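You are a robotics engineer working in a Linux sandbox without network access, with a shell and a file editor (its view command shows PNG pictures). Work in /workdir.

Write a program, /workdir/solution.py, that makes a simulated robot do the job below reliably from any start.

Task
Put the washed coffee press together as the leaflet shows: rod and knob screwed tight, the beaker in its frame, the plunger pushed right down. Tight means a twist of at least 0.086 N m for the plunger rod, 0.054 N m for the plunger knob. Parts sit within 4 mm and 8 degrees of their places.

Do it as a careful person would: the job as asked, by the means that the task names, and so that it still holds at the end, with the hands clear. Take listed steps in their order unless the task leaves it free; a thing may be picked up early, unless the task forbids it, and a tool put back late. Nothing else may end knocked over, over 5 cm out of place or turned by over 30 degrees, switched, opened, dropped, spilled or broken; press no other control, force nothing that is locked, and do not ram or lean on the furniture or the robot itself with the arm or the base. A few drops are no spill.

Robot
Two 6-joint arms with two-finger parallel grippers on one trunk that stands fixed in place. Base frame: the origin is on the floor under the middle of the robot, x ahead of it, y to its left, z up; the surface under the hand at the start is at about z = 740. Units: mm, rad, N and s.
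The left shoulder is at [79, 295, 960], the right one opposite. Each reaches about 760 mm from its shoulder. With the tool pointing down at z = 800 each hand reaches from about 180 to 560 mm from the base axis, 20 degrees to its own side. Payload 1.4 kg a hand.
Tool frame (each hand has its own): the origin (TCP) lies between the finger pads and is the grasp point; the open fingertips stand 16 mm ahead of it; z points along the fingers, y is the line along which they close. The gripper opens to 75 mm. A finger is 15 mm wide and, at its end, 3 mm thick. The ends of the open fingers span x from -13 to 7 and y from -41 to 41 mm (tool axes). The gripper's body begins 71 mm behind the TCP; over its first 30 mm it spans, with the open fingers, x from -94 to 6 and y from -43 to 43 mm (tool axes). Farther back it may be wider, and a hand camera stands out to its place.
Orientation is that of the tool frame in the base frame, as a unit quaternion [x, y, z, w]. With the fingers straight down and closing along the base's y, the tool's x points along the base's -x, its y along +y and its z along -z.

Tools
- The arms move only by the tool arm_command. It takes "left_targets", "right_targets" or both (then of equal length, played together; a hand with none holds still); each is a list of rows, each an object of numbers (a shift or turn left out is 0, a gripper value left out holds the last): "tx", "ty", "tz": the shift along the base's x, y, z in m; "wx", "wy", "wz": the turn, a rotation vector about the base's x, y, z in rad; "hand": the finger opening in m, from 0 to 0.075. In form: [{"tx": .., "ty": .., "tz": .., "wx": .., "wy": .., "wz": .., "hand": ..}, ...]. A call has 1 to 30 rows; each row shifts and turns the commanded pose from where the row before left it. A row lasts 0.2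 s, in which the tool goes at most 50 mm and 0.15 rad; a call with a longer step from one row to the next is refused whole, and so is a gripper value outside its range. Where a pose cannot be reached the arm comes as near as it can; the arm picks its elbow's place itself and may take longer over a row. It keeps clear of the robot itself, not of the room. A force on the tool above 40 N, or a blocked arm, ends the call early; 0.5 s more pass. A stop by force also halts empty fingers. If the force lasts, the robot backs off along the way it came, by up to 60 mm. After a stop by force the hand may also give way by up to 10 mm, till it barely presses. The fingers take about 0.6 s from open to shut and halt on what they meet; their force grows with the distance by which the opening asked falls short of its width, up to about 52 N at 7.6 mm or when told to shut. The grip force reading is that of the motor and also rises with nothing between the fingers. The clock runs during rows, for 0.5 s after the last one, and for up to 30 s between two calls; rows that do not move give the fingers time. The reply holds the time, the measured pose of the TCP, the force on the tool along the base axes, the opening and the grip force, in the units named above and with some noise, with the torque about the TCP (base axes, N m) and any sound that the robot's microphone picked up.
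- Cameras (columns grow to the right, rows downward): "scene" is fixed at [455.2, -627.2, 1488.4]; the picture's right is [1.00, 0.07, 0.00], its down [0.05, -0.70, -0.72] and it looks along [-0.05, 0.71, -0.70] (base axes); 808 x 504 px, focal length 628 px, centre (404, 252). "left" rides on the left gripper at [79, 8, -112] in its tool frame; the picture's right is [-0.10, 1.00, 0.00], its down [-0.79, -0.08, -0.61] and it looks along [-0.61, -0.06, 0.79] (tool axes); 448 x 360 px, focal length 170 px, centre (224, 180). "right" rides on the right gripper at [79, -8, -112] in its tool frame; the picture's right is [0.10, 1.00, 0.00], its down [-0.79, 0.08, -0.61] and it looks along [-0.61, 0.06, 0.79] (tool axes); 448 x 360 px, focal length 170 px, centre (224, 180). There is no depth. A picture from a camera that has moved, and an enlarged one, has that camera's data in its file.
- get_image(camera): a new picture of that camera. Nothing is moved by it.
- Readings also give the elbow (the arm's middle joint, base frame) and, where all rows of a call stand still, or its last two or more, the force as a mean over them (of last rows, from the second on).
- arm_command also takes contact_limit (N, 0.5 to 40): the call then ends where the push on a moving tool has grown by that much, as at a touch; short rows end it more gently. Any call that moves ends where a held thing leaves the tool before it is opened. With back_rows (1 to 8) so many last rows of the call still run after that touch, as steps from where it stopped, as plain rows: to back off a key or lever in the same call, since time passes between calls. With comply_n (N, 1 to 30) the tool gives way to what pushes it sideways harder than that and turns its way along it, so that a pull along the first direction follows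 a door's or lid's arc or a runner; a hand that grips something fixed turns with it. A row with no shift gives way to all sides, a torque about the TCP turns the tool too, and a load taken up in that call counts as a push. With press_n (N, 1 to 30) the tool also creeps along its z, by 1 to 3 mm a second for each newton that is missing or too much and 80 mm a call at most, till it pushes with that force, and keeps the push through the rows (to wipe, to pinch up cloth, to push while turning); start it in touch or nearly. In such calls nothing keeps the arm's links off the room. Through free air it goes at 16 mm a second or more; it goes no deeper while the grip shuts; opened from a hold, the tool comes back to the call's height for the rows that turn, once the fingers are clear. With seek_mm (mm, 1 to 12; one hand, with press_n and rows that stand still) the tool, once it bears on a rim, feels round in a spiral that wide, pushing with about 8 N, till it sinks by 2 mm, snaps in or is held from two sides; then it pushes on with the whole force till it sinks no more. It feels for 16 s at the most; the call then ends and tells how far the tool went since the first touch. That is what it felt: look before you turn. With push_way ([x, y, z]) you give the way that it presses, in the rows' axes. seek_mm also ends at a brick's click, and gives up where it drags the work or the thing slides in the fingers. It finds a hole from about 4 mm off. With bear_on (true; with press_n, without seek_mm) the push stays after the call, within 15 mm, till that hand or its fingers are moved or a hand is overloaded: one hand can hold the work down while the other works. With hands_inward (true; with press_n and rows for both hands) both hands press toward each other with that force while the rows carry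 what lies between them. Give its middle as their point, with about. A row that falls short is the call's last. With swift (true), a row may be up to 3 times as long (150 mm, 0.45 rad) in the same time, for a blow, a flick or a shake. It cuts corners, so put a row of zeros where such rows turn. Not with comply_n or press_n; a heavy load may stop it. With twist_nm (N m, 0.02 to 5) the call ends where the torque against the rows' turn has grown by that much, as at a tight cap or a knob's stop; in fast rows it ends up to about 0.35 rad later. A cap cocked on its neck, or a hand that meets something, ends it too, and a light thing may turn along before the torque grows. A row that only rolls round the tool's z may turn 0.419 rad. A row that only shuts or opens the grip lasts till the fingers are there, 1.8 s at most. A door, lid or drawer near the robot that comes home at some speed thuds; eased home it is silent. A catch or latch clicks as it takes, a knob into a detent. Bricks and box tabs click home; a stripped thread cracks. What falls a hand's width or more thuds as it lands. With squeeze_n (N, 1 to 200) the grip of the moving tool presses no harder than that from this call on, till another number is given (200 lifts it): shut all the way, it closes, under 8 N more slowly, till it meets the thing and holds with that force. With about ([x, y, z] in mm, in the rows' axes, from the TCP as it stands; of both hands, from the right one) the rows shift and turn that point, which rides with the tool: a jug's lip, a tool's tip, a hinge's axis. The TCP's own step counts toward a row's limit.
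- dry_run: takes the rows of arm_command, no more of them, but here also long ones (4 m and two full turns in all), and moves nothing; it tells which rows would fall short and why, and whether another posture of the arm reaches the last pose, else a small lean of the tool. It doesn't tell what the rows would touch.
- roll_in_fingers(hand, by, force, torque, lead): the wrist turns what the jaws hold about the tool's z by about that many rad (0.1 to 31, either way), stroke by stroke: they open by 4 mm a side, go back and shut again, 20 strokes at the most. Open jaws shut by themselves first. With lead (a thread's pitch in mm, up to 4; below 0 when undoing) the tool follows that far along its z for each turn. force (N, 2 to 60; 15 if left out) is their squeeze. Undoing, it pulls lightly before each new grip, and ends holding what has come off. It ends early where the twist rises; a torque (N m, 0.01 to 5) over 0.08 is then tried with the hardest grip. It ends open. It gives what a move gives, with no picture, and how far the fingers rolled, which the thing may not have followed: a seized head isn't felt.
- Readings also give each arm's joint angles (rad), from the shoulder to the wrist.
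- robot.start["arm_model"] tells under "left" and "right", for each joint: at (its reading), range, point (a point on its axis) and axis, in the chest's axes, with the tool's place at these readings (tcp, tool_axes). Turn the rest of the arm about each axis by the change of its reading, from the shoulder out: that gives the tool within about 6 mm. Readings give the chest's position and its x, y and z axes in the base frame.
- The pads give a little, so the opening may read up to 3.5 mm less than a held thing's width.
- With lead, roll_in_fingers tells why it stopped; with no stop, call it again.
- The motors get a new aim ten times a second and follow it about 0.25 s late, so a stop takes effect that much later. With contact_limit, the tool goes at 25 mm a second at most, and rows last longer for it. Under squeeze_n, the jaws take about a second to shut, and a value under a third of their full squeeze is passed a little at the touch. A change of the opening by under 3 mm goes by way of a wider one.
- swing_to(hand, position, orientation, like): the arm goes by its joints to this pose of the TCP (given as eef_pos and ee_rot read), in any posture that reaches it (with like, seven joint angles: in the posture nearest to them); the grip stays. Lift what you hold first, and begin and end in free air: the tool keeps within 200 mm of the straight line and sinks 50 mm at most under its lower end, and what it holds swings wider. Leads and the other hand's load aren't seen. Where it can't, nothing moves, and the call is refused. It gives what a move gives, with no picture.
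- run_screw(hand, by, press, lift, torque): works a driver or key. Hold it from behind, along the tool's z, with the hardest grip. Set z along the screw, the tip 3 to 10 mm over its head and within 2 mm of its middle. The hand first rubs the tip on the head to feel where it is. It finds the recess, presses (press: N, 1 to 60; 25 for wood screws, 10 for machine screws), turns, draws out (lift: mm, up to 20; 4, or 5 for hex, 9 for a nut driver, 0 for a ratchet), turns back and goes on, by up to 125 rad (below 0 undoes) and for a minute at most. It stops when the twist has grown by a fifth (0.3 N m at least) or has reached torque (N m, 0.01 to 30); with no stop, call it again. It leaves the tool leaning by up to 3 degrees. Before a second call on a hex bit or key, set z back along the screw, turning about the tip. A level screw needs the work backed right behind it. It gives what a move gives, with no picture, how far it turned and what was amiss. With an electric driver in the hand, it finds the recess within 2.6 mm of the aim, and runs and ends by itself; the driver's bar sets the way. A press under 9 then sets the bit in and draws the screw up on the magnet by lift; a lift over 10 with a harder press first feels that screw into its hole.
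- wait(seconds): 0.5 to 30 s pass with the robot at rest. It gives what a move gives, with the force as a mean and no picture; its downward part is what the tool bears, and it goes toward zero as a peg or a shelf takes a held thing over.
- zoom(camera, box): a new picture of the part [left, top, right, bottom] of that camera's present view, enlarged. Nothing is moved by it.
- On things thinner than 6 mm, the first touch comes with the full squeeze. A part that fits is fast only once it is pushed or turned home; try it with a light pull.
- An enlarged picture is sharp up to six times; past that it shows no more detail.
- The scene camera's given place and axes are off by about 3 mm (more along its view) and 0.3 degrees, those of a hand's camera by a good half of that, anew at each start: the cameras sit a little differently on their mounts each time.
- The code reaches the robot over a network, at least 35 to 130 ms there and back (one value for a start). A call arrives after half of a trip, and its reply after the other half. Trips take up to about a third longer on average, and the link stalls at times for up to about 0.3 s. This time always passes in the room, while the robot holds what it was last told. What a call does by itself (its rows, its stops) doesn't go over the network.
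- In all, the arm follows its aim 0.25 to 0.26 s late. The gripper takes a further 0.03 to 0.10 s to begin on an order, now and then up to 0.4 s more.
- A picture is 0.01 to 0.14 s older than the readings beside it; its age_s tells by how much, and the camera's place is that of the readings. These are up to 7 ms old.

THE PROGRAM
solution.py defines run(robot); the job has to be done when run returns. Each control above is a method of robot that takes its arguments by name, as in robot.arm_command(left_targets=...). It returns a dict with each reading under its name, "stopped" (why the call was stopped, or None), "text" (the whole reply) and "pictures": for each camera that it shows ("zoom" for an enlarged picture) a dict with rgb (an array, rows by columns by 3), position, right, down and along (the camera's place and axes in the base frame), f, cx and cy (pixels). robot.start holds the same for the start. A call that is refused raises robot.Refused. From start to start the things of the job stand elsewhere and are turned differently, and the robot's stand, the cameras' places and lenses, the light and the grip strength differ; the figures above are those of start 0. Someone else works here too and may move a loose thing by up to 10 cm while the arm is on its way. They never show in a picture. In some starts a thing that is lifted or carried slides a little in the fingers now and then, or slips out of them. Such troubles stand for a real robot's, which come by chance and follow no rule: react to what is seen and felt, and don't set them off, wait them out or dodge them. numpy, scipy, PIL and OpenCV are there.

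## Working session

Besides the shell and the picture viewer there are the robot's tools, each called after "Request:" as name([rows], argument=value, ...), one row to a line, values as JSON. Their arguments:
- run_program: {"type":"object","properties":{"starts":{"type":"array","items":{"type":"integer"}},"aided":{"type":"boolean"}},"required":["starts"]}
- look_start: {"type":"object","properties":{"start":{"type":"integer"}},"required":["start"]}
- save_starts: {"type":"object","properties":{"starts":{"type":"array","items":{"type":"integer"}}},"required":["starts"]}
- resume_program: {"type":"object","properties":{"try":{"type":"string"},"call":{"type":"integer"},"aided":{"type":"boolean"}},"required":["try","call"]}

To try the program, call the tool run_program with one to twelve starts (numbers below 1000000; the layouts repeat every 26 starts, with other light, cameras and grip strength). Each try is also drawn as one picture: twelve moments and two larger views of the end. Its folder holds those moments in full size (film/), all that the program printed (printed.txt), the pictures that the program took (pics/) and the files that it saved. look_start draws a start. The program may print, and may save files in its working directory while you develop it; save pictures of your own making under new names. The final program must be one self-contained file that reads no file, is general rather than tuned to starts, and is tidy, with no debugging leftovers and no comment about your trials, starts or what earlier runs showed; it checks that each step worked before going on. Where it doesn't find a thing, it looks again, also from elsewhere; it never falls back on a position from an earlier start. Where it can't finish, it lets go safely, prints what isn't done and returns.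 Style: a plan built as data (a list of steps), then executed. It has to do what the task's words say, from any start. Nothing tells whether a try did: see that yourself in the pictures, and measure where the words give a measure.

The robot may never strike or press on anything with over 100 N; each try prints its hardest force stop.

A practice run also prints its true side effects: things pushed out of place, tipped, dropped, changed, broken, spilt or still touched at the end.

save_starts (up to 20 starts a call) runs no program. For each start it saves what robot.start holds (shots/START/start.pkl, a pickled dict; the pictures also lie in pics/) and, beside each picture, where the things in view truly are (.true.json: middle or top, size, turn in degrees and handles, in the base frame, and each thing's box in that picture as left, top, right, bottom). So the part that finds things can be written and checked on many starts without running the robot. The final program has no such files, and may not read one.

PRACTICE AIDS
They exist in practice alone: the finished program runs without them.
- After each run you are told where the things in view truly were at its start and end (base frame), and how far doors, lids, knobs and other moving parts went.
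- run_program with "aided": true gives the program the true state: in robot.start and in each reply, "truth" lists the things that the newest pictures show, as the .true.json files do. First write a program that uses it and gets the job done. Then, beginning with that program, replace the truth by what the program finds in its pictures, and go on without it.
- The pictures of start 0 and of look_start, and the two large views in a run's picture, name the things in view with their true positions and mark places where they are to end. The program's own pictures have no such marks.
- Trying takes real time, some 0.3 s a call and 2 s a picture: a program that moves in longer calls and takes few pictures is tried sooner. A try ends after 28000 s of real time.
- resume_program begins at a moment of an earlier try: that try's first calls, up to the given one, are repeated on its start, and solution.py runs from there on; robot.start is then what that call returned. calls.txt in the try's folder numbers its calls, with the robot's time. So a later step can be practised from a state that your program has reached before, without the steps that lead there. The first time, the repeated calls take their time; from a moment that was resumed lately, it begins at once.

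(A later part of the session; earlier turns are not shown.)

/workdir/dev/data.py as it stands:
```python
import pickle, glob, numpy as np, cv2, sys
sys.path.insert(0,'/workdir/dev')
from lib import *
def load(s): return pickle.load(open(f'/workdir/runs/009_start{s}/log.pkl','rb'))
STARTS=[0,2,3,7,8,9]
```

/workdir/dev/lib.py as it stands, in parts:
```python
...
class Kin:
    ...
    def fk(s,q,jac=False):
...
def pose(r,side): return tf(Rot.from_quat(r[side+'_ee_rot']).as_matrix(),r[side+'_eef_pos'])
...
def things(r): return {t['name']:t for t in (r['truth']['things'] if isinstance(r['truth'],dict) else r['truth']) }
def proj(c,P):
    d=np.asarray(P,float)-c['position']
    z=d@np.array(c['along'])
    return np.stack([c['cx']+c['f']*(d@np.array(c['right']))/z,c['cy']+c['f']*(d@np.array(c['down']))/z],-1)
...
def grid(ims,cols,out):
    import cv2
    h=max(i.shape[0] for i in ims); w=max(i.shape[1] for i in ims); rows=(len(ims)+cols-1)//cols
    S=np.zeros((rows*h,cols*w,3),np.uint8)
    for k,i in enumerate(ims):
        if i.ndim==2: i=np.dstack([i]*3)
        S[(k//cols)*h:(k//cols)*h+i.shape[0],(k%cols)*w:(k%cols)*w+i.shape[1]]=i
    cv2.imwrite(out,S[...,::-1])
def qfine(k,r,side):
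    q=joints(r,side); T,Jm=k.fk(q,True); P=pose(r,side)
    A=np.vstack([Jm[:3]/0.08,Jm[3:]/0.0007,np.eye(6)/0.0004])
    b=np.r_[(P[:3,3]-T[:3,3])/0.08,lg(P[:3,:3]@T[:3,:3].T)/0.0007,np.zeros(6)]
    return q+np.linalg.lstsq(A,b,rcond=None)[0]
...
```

View /workdir/tmp/a.png

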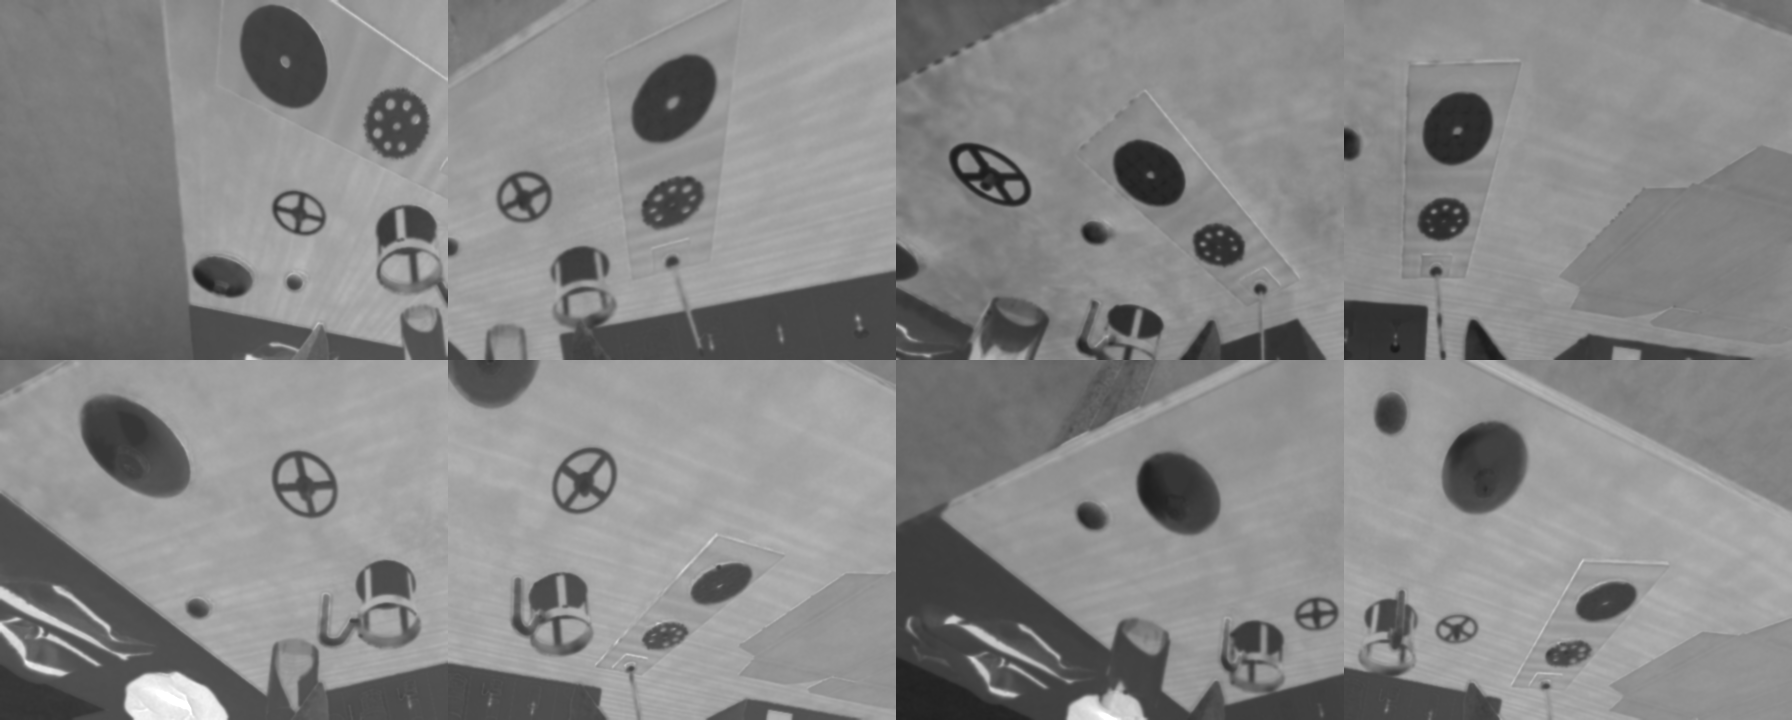

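```bash
cd /workdir; cat > dev/vis.py <<'EOF'
import cv2, numpy as np
from scipy.spatial.transform import Rotation
TABLE=740.0
UP=np.array([0,0,1.0])
def turn(v): return cv2.Rodrigues(np.asarray(v,float))[0]
def rotvec(R): return Rotation.from_matrix(R).as_rotvec()
def frame(p,R=np.eye(3)):
    T=np.eye(4); T[:3,:3]=R; T[:3,3]=p; return T
def apply(T,P): return np.asarray(P,float)@T[:3,:3].T+T[:3,3]
def unit(v): return v/np.linalg.norm(v,axis=-1,keepdims=True)
inv=np.linalg.inv
def cam_pose(pic):
    return frame(pic['position'],Rotation.from_matrix(np.array([pic['right'],pic['down'],pic['along']]).T).as_matrix())
def warmth(rgb):
    s=cv2.GaussianBlur(rgb.astype(np.float32),(0,0),0.8)+8
    return np.log(s[...,0]/s[...,2])
def wood_tone(rgb):
    w=warmth(rgb); m=(w>0.3)&(w<0.9)
    tone=np.percentile(w[m],70); m&=abs(w-tone)<0.06
    return tone,np.median(rgb.mean(2)[m])

SHAPES={
 'cross':dict(rings=[(29,2),(29,0),(24.7,2),(24.7,0),(2.8,18)],walls=[(4,4,16.5)],solids=[(24.7,29,0,2),(0,4,0,17)],size=29,
    marks=[(2,25.5,28.3,'grey',.25,.75),(2,34,40,'wood',.5,.95),(2,13,20,'wood',.25,.6),(4,0,6,'grey',.3,.8)]),
 'mesh':dict(rings=[(30,1.2),(4.25,1.2)],walls=[],solids=[(4.25,30,0,1.2)],size=30,
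    marks=[(1,14,22,'grey',.75,.95),(1,22,27,'grey',.6,.95),(1,35,41,'wood',.5,.95),(1,6,20,'lit',.55,.85),(1,0,2.5,'wood',-.3,.3)]),
 'spring':dict(rings=[(9,4),(4.25,4)],walls=[],solids=[(4.25,27,0,2.5),(4.25,9,0,4)],size=29.5,holes=(8,18,4.3,2.5),
    marks=[(3,7,11,'grey',.5,.9),(3,24,27,'grey',.4,.8),(3,16,20,'wood',.05,.25),(3,35,41,'wood',.5,.95)]),
 'lid':dict(rings=[(35.5,13),(9,37),(3.5,38)],walls=[(9,26,36)],solids=[(3.5,9,20,37),(0,35.5,12.5,13),(0,28,13,18),(0,18,18,23)],size=35.5,
    marks=[(17,15,30,'grey',.45,.8),(13,41,47,'wood',.45,.9),(33,0,7,'dark',.4,.85),(17,18,30,'lit',.5,.9)]),
 'knob':dict(rings=[],walls=[],solids=[],ball=(13.3,12),size=13.3,
    marks=[(12,0,10,'dark',.5,.9),(12,0,10,'grey',.3,.7),(12,20,27,'wood',.6,.95),(12,20,27,'lit',.6,.95)]),
 'frame':dict(rings=[(36.5,80),(36,64),(36,5)],walls=[],solids=[(35,36,64,80)],size=36.5,
    marks=[(6,0,30,'grey',.2,.6),(80,36.5,36.5,'rim',.1,.6),(5,36,36,'rim',.05,.5)]),
 'beaker':dict(rings=[(33,118),(31.5,118)],walls=[(33,5,112)],solids=[],size=33,
    marks=[(118,32.3,32.3,'rim',.1,.7)]),
}
class View:
    def __init__(s,pic,pose,tone):
        s.pose=pose; s.f=pic['f']; s.c=np.array([pic['cx'],pic['cy']])-0.5; s.rgb=pic['rgb']
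        wood,light=tone
        rgb=cv2.GaussianBlur(s.rgb.astype(np.float32),(0,0),0.6)
        lum=rgb.mean(2)/light
        s.grey=np.clip((wood-0.08-warmth(s.rgb))/0.3,0,1).astype(np.float32)
        s.dark=np.clip((0.62-lum)/0.2,0,1).astype(np.float32)
        s.colour=np.dstack([lum,2.0*(rgb[...,0]-np.exp(wood-0.5)*rgb[...,2])/light]).astype(np.float32)
        s.seen=np.ones(lum.shape,np.float32)
    @property
    def eye(s): return s.pose[:3,3]
    def project(s,P):
        d=(np.asarray(P,float)-s.eye)@s.pose[:3,:3]
        return s.c+s.f*d[...,:2]/np.maximum(d[...,2:],1)
    def sample(s,img,u):
        u=u.astype(np.float32)
        return cv2.remap(img,u[...,0],u[...,1],cv2.INTER_LINEAR,borderMode=cv2.BORDER_CONSTANT)
    def plane(s,xs,ys,z):
        return s.project(np.stack(np.broadcast_arrays(xs[None,:],ys[:,None],z),-1))
    def score(s,name,base,xs,ys):
        step=xs[1]-xs[0]; out=1.0; marks=SHAPES[name]['marks']
        for z,r0,r1,kind,lo,hi in marks:
            u=s.plane(xs,ys,base+z); seen=s.sample(s.seen,u)
            n=int(r1/step)+2; gx,gy=np.meshgrid(*[np.arange(-n,n+1)*step]*2); r=np.hypot(gx,gy)
            k=np.clip(1+np.minimum(r-r0,r1-r)/step,0,1); k=(k/k.sum()).astype(np.float32)
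            conv=lambda a,k=k: cv2.filter2D(a,-1,k.astype(np.float32),borderType=cv2.BORDER_CONSTANT)
            if kind=='rim':
                c=s.sample(s.colour,u); dx=cv2.Sobel(c,-1,1,0)/8; dy=cv2.Sobel(c,-1,0,1)/8
                b=lambda a: cv2.GaussianBlur(a.sum(2),(0,0),0.8)
                norm=cv2.erode(seen,np.ones((5,5)))/(b(dx*dx+dy*dy)+0.035**2); a=2*np.arctan2(gy,gx)
                v=conv(b(dx*dx-dy*dy)*norm,k*np.cos(a))+conv(b(2*dx*dy)*norm,k*np.sin(a))
            else:
                m=s.sample(s.grey if kind in('grey','wood') else s.dark,u)
                v=conv((1-m if kind in('wood','lit') else m)*seen)
            cover=conv(seen)
            v=(v/np.maximum(cover,0.75)-lo)/(hi-lo)
            out=out*np.clip(np.minimum(v,0.9+0.1*v),0,None)
        return out**(1/len(marks))
    def candidates(s,name,base,lo,hi,count=3,step=1.5):
        pad=50
        xs=np.arange(lo[0]-pad,hi[0]+pad,step); ys=np.arange(lo[1]-pad,hi[1]+pad,step)
        sc=s.score(name,base,xs,ys); n=int(pad/step)
        sc=cv2.GaussianBlur(sc.astype(np.float32),(0,0),0.7)[n:-n,n:-n]; xs=xs[n:-n]; ys=ys[n:-n]; out=[]
        for _ in range(count):
            i,j=np.unravel_index(sc.argmax(),sc.shape)
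            if sc[i,j]<0.3: break
            out.append((float(sc[i,j]),np.array([xs[j],ys[i],base])))
            sc[np.hypot(xs[None]-xs[j],ys[:,None]-ys[i])<25]=0
        return out
    def outline(s,shape,T):
        eye=apply(inv(T),s.eye); P=[];D=[]
        def ring(c,r,u=np.eye(3)[0],v=np.eye(3)[1]):
            a=np.linspace(0,2*np.pi,int(14+2.4*r),endpoint=False)[:,None]
            P.append(c+r*(np.cos(a)*u+np.sin(a)*v)); D.append(np.cos(a)*v-np.sin(a)*u)
        for r,z in shape['rings']: ring(UP*z,r)
        for r,z0,z1 in shape['walls']:
            for side in(1,-1):
                a=np.arctan2(eye[1],eye[0])+side*np.arccos(min(1,r/np.hypot(*eye[:2])))
                z=np.linspace(z0,z1,int(3+(z1-z0)/3))[:,None]
                P.append([r*np.cos(a),r*np.sin(a),0]+z*UP); D.append(0*z+UP)
        if 'ball' in shape:
            r,z=shape['ball']; w=eye-UP*z; k=r/np.linalg.norm(w); u=unit(np.cross(w,[0.01,0,1]))
            for _ in range(2): ring(UP*z+w*k*k,r*np.sqrt(1-k*k),u,np.cross(unit(w),u))
        if 'holes' in shape:
            n,R,r,z=shape['holes']; a=np.linspace(0,2*np.pi,96,endpoint=False)
            c=s.sample(s.colour,s.project(apply(T,np.c_[R*np.cos(a),R*np.sin(a),0*a+z]))[None])[0]
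            h=np.exp(1j*n*a)@c; phase=np.angle(h[1]) /n
            for a in phase+np.arange(n)*2*np.pi/n: ring(np.array([R*np.cos(a),R*np.sin(a),z]),r)
        P=np.vstack(P); D=np.vstack(D)
        ray=P[:,None]+unit(eye-P)[:,None]*np.geomspace(0.5,90,40)[:,None]
        rr=np.hypot(ray[...,0],ray[...,1]); zz=ray[...,2]; free=np.ones(len(P),bool)
        for r0,r1,z0,z1 in shape['solids']:
            free&=~((rr>r0+.1*(r0>0))&(rr<r1-.1)&(zz>z0+.05)&(zz<z1-.05)).any(1)
        return apply(T,P[free]),D[free]@T[:3,:3].T
    def edges(s,P,D,sigma):
        u=s.project(P); t=unit(s.project(P+0.1*D)-u); n=t[:,::-1]*[1,-1]
        h=max(0.5,sigma/4); off=np.arange(-12,13)*h
        line=u[:,None]+off[:,None]*n[:,None]
        prof=sum(s.sample(s.colour,line+k*t[:,None]) for k in(-1.2,0,1.2))/3
        g=np.linalg.norm(prof[:,2:]-prof[:,:-2],axis=2)/(2*h)
        a,b,c=g[:,:-2],g[:,1:-1],g[:,2:]
        d=off[2:-2]+h*0.5*(a-c)/np.minimum(a-2*b+c,-1e-9)
        w=((b>a)&(b>=c))*b*b/(b*b+0.04**2)*np.exp(-0.5*np.minimum(abs(d)/sigma,9)**2)
        k=w.argmax(1); i=np.arange(len(P)); seen=s.sample(s.seen,line[:,2:-2]).min(1)>0.99
        return n,np.where(w[i,k]>0,d[i,k],0),w[i,k]*seen,seen
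    def fit(s,shape,T,spread,lean=0.0,reach=(2.0,1.4,1.0,0.7,0.5,0.35,0.25,0.2,0.2)):
        T0=T; T=T.copy()
        prior=np.diag(1/np.square([*spread,lean+1e-5,lean+1e-5,1e-5]))
        for k,mm in enumerate(reach):
            if k%3==0: P,D=s.outline(shape,T); Pl=apply(inv(T),P); Dl=D@T[:3,:3]
            P=apply(T,Pl); D=Dl@T[:3,:3].T
            d=(P-s.eye)@s.pose[:3,:3]; scale=s.f/max(np.median(d[:,2]),1)
            sigma=max(0.7,mm*scale)
            n,e,w,seen=s.edges(P,D,sigma)
            G=(np.c_[n,-(n*d[:,:2]).sum(1)/d[:,2]]*s.f/d[:,2:])@s.pose[:3,:3].T
            Jm=np.c_[G,np.cross(P-T[:3,3],G)]
            H=Jm.T@(Jm*w[:,None])/sigma**2
            away=np.r_[T[:3,3]-T0[:3,3],rotvec(T[:3,:3]@T0[:3,:3].T)]
            x=np.linalg.solve(H+prior,Jm.T@(w*e)/sigma**2-prior@away)
            T=frame(T[:3,3]+x[:3],turn(x[3:])@T[:3,:3])
        return dict(T=T,quality=w.sum()/max(seen.sum(),0.5*len(w)),cover=seen.mean(),info=H[:3,:3],P=P,w=w)
    def refine(s,shape,p,deep=0.05):
        best=None
        for k in(0,-deep,deep):
            mid=p+UP*max([z for r,z in shape['rings'][:1]]+[shape.get('ball',(0,0))[1]])
            f=s.fit(shape,frame(p+(mid-s.eye)*k),(20,20,20))
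            if best is None or f['quality']>best['quality']: best=f
        return best
def show(v,f,im=None,S=1):
    if im is None: im=cv2.resize(v.rgb,None,fx=S,fy=S,interpolation=cv2.INTER_CUBIC)
    for u,w in zip(v.project(f['P']),f['w']):
        cv2.circle(im,tuple(np.round(((u+.5)*S-.5)*4).astype(int)),3,(0,255,0) if w>0.4 else (255,0,0),-1,cv2.LINE_AA,2)
    return im
NAMES={'cross':'cross plate','mesh':'mesh disc','spring':'spring plate','lid':'press lid','knob':'plunger knob','frame':'press frame','beaker':'glass beaker','rod':'plunger rod'}
def true_base(th,n):
    t=th[NAMES[n]]; p=np.array([*t['centre'][:2],t['foot_top_z'][0]])
    if n=='frame':
        a=np.radians(t['yaw']); p[:2]-=22*np.array([np.cos(a),np.sin(a)])
    return p
EOF
python3 - <<'EOF'
import sys; sys.path.insert(0,'dev')
from data import *
from vis import *
st,log,shots=pickle.load(open('runs/007_start12/log.pkl','rb'))
th=things(st); ims=[]; back={v:k for k,v in NAMES.items()}
for t,n,r in shots:
    pic=list(r['pictures'].values())[0]
    if not n: tone=wood_tone(pic['rgb']); print(tone); continue
    n=back[n]
    if n=='rod': continue
    p=true_base(th,n)
    side='right' if n in('cross','knob','beaker') else 'left'
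    C=cam_pose(pic); C[:3,:3]=C[:3,:3]@turn([np.radians(2 if side=='right' else 4.7),0,0])
    v=View(pic,C,tone)
    c=v.candidates(n,p[2],p[:2]-60,p[:2]+60,1)
    if not c: print(n,'none'); continue
    f=v.refine(SHAPES[n],c[0][1],0.08); f=v.fit(SHAPES[n],f['T'],(20,20,20),0.1)
    print(n,c[0][0],f['quality'],f['T'][:3,3]-p,f['T'][:3,2]); ims.append(show(v,f)[::-1,::-1])
grid(ims,4,'tmp/a.png')
EOF
```

```text
(np.float32(0.51921934), np.float64(131.66666666666666))
cross 1.004434585571289 0.776222794661017 [3.395 5.918 0.43 ] [ 0.001 -0.002  1.   ]
(np.float32(0.48555556), np.float64(127.33333333333333))
knob 0.8164496421813965 0.6679762913276823 [ 7.171  5.76  -1.959] [-0.     0.001  1.   ]
(np.float32(0.52797574), np.float64(136.33333333333334))
beaker 0.7909785509109497 0.8255858357418171 [ 4.971  1.611 -1.377] [0.012 0.005 1.   ]
(np.float32(0.52729106), np.float64(104.0))
lid 0.8383037447929382 0.6316492984248203 [-0.141 -9.052  4.588] [-0.057  0.024  0.998]
(np.float32(0.5522362), np.float64(109.0))
mesh 0.9327322244644165 0.943435656262888 [-0.796  2.329  3.678] [-0.015 -0.018  1.   ]
spring 0.7925992608070374 0.5779104500030279 [-1.182  3.44   3.551] [-0.005 -0.005  1.   ]
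(np.float32(0.5409837), np.float64(111.33333333333333))
spring 1.0226963758468628 0.7691887620233551 [-0.387  3.574 -0.589] [-0.01  -0.008  1.   ]
(np.float32(0.53222555), np.float64(115.33333333333333))
frame 0.909779965877533 0.38853366771917885 [-0.087 -4.217 -4.818] [-0.013 -0.001  1.   ]
```

View /workdir/tmp/a.png

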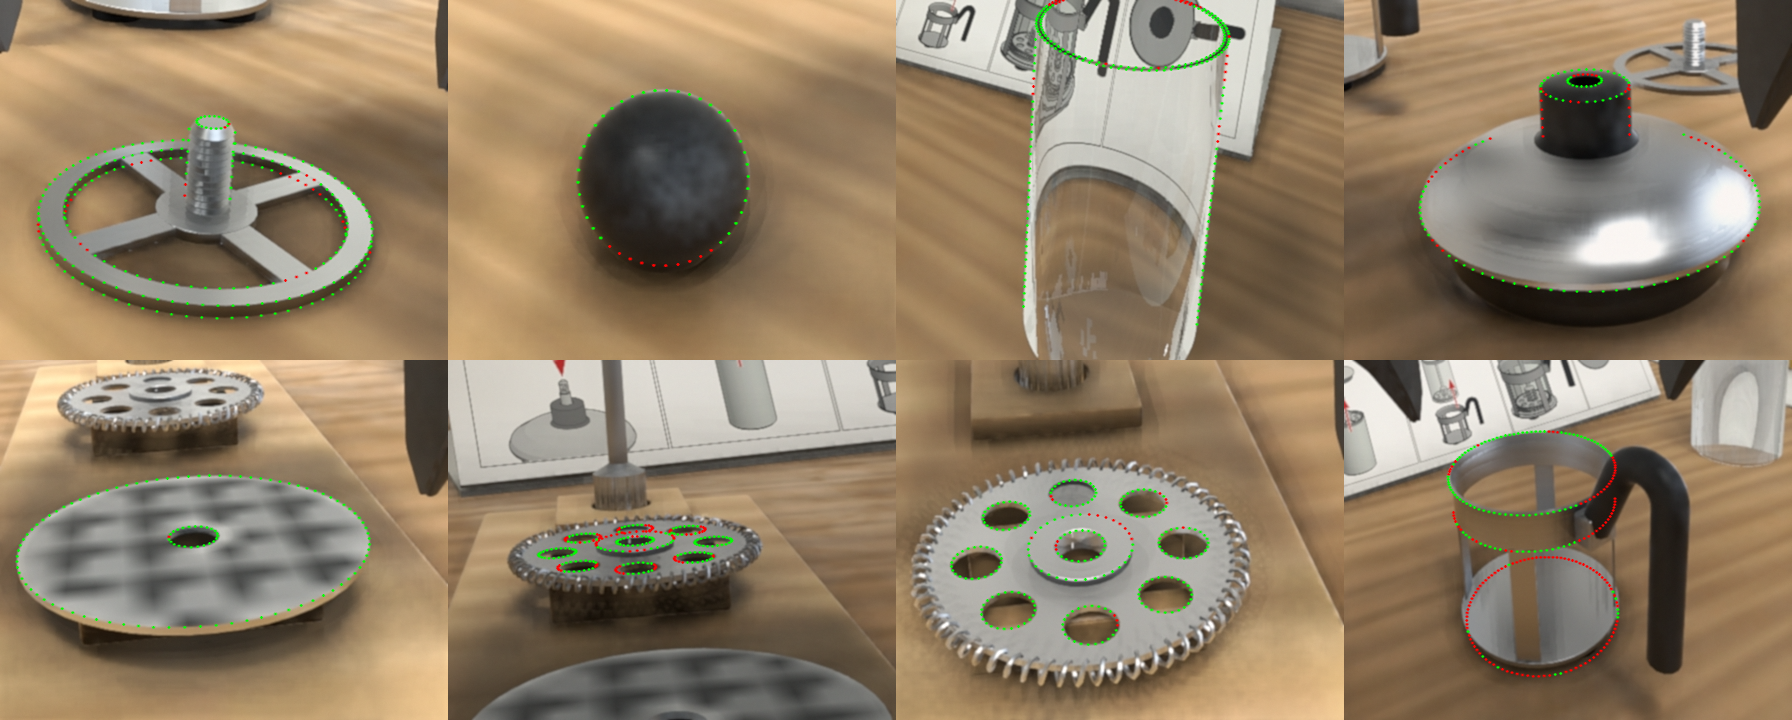

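```bash
cd /workdir; cat > dev/obs1.py <<'EOF'
from data import *
from vis import *
import time
out={}
for s in STARTS:
    st,log,shots=load(s); th=things(st); obs=[]
    t0=time.time()
    for side in ['left','right']:
        tone=wood_tone(np.vstack([x['pic']['rgb'] for x in shots if x['side']==side][:4]))
        k=Kin(st,side)
        for x in shots:
            if x['side']!=side: continue
            C=cam_pose(x['pic']); v=View(x['pic'],C,tone)
            for n in ['cross','mesh','spring','lid','knob']:
                p=true_base(th,n)
                u=v.project(p)
                if not(-30<u[0]<480 and -30<u[1]<390): continue
                c=v.candidates(n,p[2],p[:2]-60,p[:2]+60,1)
                if not c or c[0][0]<0.6: continue
                f=v.refine(SHAPES[n],c[0][1],0.06)
                if f['cover']<0.9: continue
                obs.append(dict(side=side,tag=x['tag'],name=n,sc=c[0][0],qual=f['quality'],C=C,pc=apply(inv(C),f['T'][:3,3]),info=C[:3,:3].T@f['info']@C[:3,:3],q=qfine(k,x['r'],side),p=p))
    out[s]=obs
    print(s,time.time()-t0,{n:(len([o for o in obs if o['name']==n]),np.round(np.percentile([o['sc'] for o in obs if o['name']==n],[10,50]),2).tolist(),np.round(np.percentile([o['qual'] for o in obs if o['name']==n],[10,50]),2).tolist()) for n in ['cross','mesh','spring','lid','knob']})
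pickle.dump(out,open('/workdir/tmp/obs1.pkl','wb'))
EOF
cd dev; python3 obs1.py
cat > pnp1.py <<'EOF'
from data import *
from vis import *
from scipy.optimize import least_squares
out=pickle.load(open('/workdir/tmp/obs1.pkl','rb'))
for s in STARTS[:3]:
    st,log,shots=load(s)
    for side in ['left','right']:
        k=Kin(st,side)
        for tag in [f'v{i}' for i in range(8)]:
            O=[o for o in out[s] if o['side']==side and o['tag']==tag and o['qual']>0.4]
            if len({o['name'] for o in O})<3: continue
            C=O[0]['C']; T=k.fk(O[0]['q']); M=inv(T)@C
            def res(x):
                Ct=frame(T[:3,3]+x[:3],turn(x[3:])@T[:3,:3])@M; r=[]
                for o in O:
                    d=apply(inv(Ct),o['p'])-o['pc']; a=unit(o['pc']); dd=d@a
                    r+=[*((d-dd*a)/0.5),dd/(0.015*np.linalg.norm(o['pc']))]
                return r
            f=least_squares(res,np.zeros(6),loss='soft_l1',x_scale=[1,1,1,.003,.003,.003])
            print(s,side,tag,len(O),f.x[:3].round(1),'world',np.degrees(f.x[3:]).round(2),'tool',np.degrees(T[:3,:3].T@f.x[3:]).round(2),'rms %.2f'%np.sqrt(np.mean(f.fun**2)),O[0]['q'].round(2))
EOF
python3 pnp1.py
```

```text
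0 7.900339365005493 {'cross': (12, [1.02, 1.02], [0.65, 0.73]), 'mesh': (4, [0.91, 1.01], [0.79, 0.88]), 'spring': (10, [0.88, 0.97], [0.56, 0.78]), 'lid': (11, [0.83, 0.86], [0.31, 0.44]), 'knob': (14, [0.95, 0.97], [0.54, 0.87])}
2 7.55908989906311 {'cross': (4, [0.66, 0.86], [0.32, 0.77]), 'mesh': (7, [0.97, 1.02], [0.64, 0.88]), 'spring': (15, [0.84, 0.99], [0.64, 0.77]), 'lid': (2, [0.71, 0.74], [0.32, 0.34]), 'knob': (12, [0.72, 0.81], [0.34, 0.46])}
3 7.093142509460449 {'cross': (8, [0.96, 1.02], [0.74, 0.78]), 'mesh': (9, [0.97, 0.99], [0.76, 0.88]), 'spring': (11, [0.91, 0.96], [0.76, 0.8]), 'lid': (4, [0.7, 0.76], [0.33, 0.42]), 'knob': (11, [0.86, 0.93], [0.47, 0.92])}
7 9.024869203567505 {'cross': (16, [0.93, 1.02], [0.64, 0.72]), 'mesh': (9, [0.93, 0.97], [0.66, 0.89]), 'spring': (10, [0.88, 0.93], [0.59, 0.66]), 'lid': (5, [0.76, 0.93], [0.34, 0.46]), 'knob': (8, [0.74, 0.97], [0.53, 0.72])}
8 11.141488790512085 {'cross': (12, [1.01, 1.02], [0.7, 0.78]), 'mesh': (12, [0.93, 1.0], [0.84, 0.92]), 'spring': (12, [0.89, 0.94], [0.69, 0.74]), 'lid': (13, [0.91, 0.98], [0.51, 0.66]), 'knob': (16, [0.78, 0.89], [0.43, 0.58])}
9 10.231515645980835 {'cross': (13, [0.98, 1.01], [0.58, 0.72]), 'mesh': (7, [0.95, 1.03], [0.78, 0.94]), 'spring': (14, [0.94, 1.01], [0.71, 0.78]), 'lid': (9, [0.8, 0.9], [0.36, 0.41]), 'knob': (3, [0.71, 0.83], [0.42, 0.49])}
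0 left v0 6 [ 4.8  8.1 -2.9] world [ 0.84  1.84 -2.8 ] tool [0.72 1.97 2.74] rms 1.57 [0.73 0.01 1.68 1.08 1.78 0.5 ]
0 left v1 3 [ -0.4  27.8 -11.1] world [-3.54 -1.31 -3.69] tool [ 2.19 -3.58  3.19] rms 1.53 [0.88 0.53 1.11 1.22 1.58 0.  ]
0 left v2 3 [0.8 1.  0.1] world [ 0.13  1.21 -2.84] tool [-0.19  1.15  2.86] rms 0.61 [0.35 0.52 1.2  1.33 1.62 0.64]
0 left v3 5 [ 21.5  21.8 -11.8] world [-4.86  5.96 -2.44] tool [5.73 5.25 2.16] rms 1.41 [0.57 0.76 0.82 1.51 1.6  0.44]
0 right v0 5 [ -2.5 -11.2  -8.9] world [-2.18  2.28  1.22] tool [ 1.05  2.67 -1.79] rms 0.88 [0.73 0.01 1.68 1.07 1.77 0.49]
0 right v1 4 [-11.6 -14.3  -9. ] world [-2.67 -1.87 -0.29] tool [ 3.1   0.88 -0.55] rms 0.57 [ 0.88  0.53  1.12  1.22  1.58 -0.  ]
0 right v2 3 [-8.9 -3.2 -2.5] world [-1.1   1.41  1.23] tool [ 1.32  1.06 -1.36] rms 0.63 [0.35 0.51 1.2  1.34 1.62 0.64]
0 right v3 3 [-33.3 -36.2 -14.3] world [ 5.71 -7.12  0.33] tool [-4.64 -7.87  0.02] rms 0.78 [0.57 0.77 0.81 1.47 1.6  0.43]
0 right v4 4 [-4.  -2.7 -1.6] world [-2.53  1.97  1.25] tool [-1.38  2.91 -1.21] rms 0.61 [ 0.54  0.57  1.19  1.38  1.56 -0.81]
0 right v6 3 [-8.8  2.1 -1.8] world [-0.71  1.41  0.72] tool [ 1.44  0.56 -0.78] rms 0.70 [0.14 0.2  1.7  1.24 1.61 0.87]
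2 left v0 3 [ 15.1  37.9 -12.2] world [ 1.12  5.66 -1.2 ] tool [0.43 5.78 1.07] rms 1.91 [0.73 0.02 1.66 1.09 1.78 0.5 ]
2 left v1 4 [  0.9  31.3 -14.3] world [2.89 0.52 0.09] tool [-1.42  2.55  0.31] rms 3.18 [0.88 0.53 1.13 1.22 1.58 0.  ]
2 right v0 3 [-3.2  4.6  4.8] world [ 0.14  0.93 -3.58] tool [1.18 0.88 3.4 ] rms 0.54 [0.72 0.01 1.68 1.08 1.78 0.5 ]
2 right v4 6 [-4.7 -5.3 -1.8] world [ 1.23  0.43 -4.11] tool [-0.69 -1.15  4.1 ] rms 2.82 [ 0.54  0.57  1.2   1.38  1.56 -0.8 ]
2 right v6 3 [-8.6  4.6  5.6] world [-0.63 -2.91 -3.69] tool [-1.32 -2.54  3.78] rms 0.25 [0.14 0.2  1.69 1.24 1.61 0.87]
3 left v0 4 [-1.   4.1  3.6] world [ 1.97 -1.53  0.07] tool [-2.05 -1.14  0.86] rms 0.69 [0.73 0.02 1.67 1.08 1.78 0.5 ]
3 left v1 4 [22.6  4.  16.9] world [2.74 3.21 0.24] tool [ 0.64  4.16 -0.39] rms 0.99 [0.88 0.54 1.11 1.23 1.58 0.  ]
3 left v3 4 [-0.7  6.6  5.3] world [ 1.35 -1.7  -1.15] tool [-1.51 -1.51  1.21] rms 1.20 [0.57 0.77 0.81 1.53 1.59 0.44]
3 left v4 3 [-5.7  7.6  3.1] world [ 1.08 -3.56 -1.22] tool [-3.71  0.26  1.22] rms 0.33 [ 0.54  0.57  1.2   1.38  1.57 -0.8 ]
3 right v0 4 [-2.7  3.6  6.2] world [ 0.54 -1.9  -1.27] tool [ 0.35 -1.98  1.22] rms 1.22 [0.73 0.01 1.68 1.08 1.77 0.5 ]
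3 right v1 4 [-1.3  2.5  4.9] world [ 0.47 -1.42 -1.55] tool [ 1.16 -1.25  1.31] rms 0.77 [0.88 0.54 1.12 1.22 1.58 0.  ]
3 right v3 4 [-0.2  1.1  0.9] world [-0.03 -2.01 -1.16] tool [ 0.35 -1.98  1.16] rms 0.52 [0.57 0.76 0.82 1.51 1.6  0.44]
3 right v4 3 [21.9 18.4  4.8] world [-4.61  4.06 -0.63] tool [-2.91  5.41  0.68] rms 0.82 [ 0.54  0.57  1.2   1.38  1.56 -0.81]
```

```bash
cd /workdir/dev; cat > look1.py <<'EOF'
from data import *
from vis import *
names=sys.argv[1].split(',')
ims=[]
for n in names:
  cnt=0
  for s in STARTS:
    st,log,shots=load(s); th=things(st); got=0
    for side in ['left','right']:
        tone=wood_tone(np.vstack([x['pic']['rgb'] for x in shots if x['side']==side][:4]))
        for x in [x for x in shots if x['side']==side][int(sys.argv[2]):]:
            C=cam_pose(x['pic']); v=View(x['pic'],C,tone); p=true_base(th,n); u=v.project(p+[0,0,15 if n not in('frame','beaker') else 60])
            if not(40<u[0]<410 and 40<u[1]<320): continue
            c=v.candidates(n,p[2],p[:2]-50,p[:2]+50,1)
            if not c: continue
            f=v.refine(SHAPES[n],c[0][1],0.06)
            U=v.project(f['P']); m=(U.min(0)+U.max(0))/2; w=(U.max(0)-U.min(0)).max()*0.65
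            im=show(v,f,S=4); M=np.array([[1,0,0],[0,1,0]],float)*220/(8*w); M[:,2]=110-m*4*M[0,0]
            im=cv2.warpAffine(im,M,(220,220),flags=cv2.INTER_AREA); cv2.putText(im,'%d %.2f %.2f'%(s,c[0][0],f['quality']),(2,12),0,0.45,(255,255,0)); ims.append(im); break
grid(ims,8,'/workdir/tmp/a.png')
EOF
python3 look1.py lid,knob 0
```

```text
(no output)
```

View /workdir/tmp/a.png

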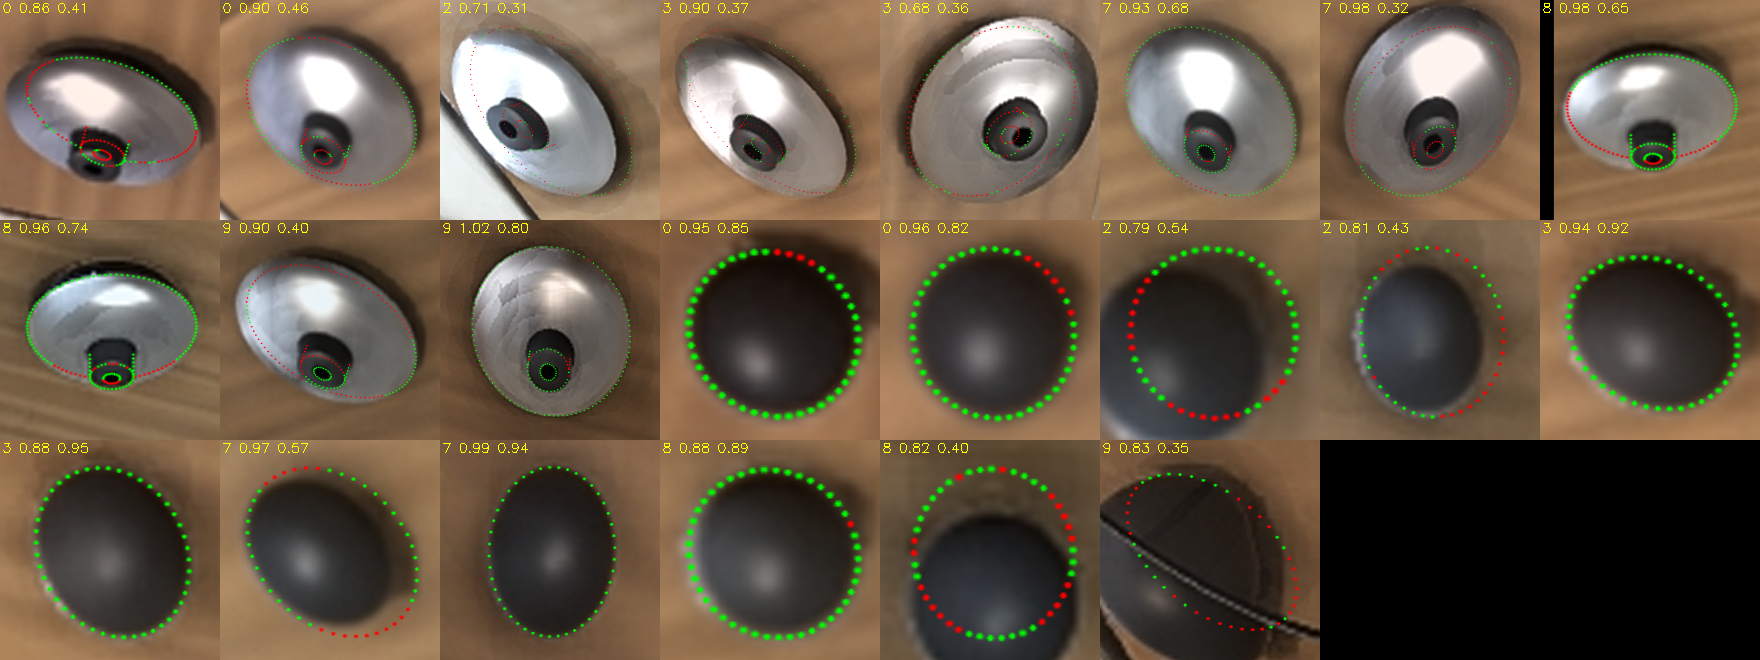

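```bash
cd /workdir/dev; python3 - <<'EOF'
s=open('vis.py').read()
s=s.replace("""        s.seen=np.ones""","""        s.rough=np.dstack([0.3*np.minimum(lum,1.2),np.clip((wood-warmth(s.rgb))/0.5,0,1)]).astype(np.float32)
        s.seen=np.ones""")
s=s.replace("def edges(s,P,D,sigma):","def edges(s,P,D,sigma,img):")
s=s.replace("prof=sum(s.sample(s.colour,line","prof=sum(s.sample(img,line")
s=s.replace("""        g=np.linalg.norm(prof[:,2:]-prof[:,:-2],axis=2)/(2*h)
""","""        g=np.linalg.norm(prof[:,2:]-prof[:,:-2],axis=2)
        usual=max(0.04,0.4*np.percentile(g.max(1),70))
""")
s=s.replace("b*b/(b*b+0.04**2)","b*b/(b*b+usual**2)")
s=s.replace("reach=(2.0,1.4,1.0,0.7,0.5,0.35,0.25,0.2,0.2)","reach=(1.4,1.0,0.7,0.5,0.35,0.25,0.2,0.2)")
s=s.replace("s.edges(P,D,sigma)","s.edges(P,D,sigma,s.rough if mm>1.5 else s.colour)")
s=s.replace("f=s.fit(shape,frame(p+(mid-s.eye)*k),(20,20,20))","f=s.fit(shape,frame(p+(mid-s.eye)*k),(20,20,20),0.03,(4,3,3,2,2,1.6,1.0,0.7,0.5,0.35,0.25,0.2,0.2))")
open('vis.py','w').write(s)
EOF
python3 look1.py lid,knob 0
```

```text
(no output)
```

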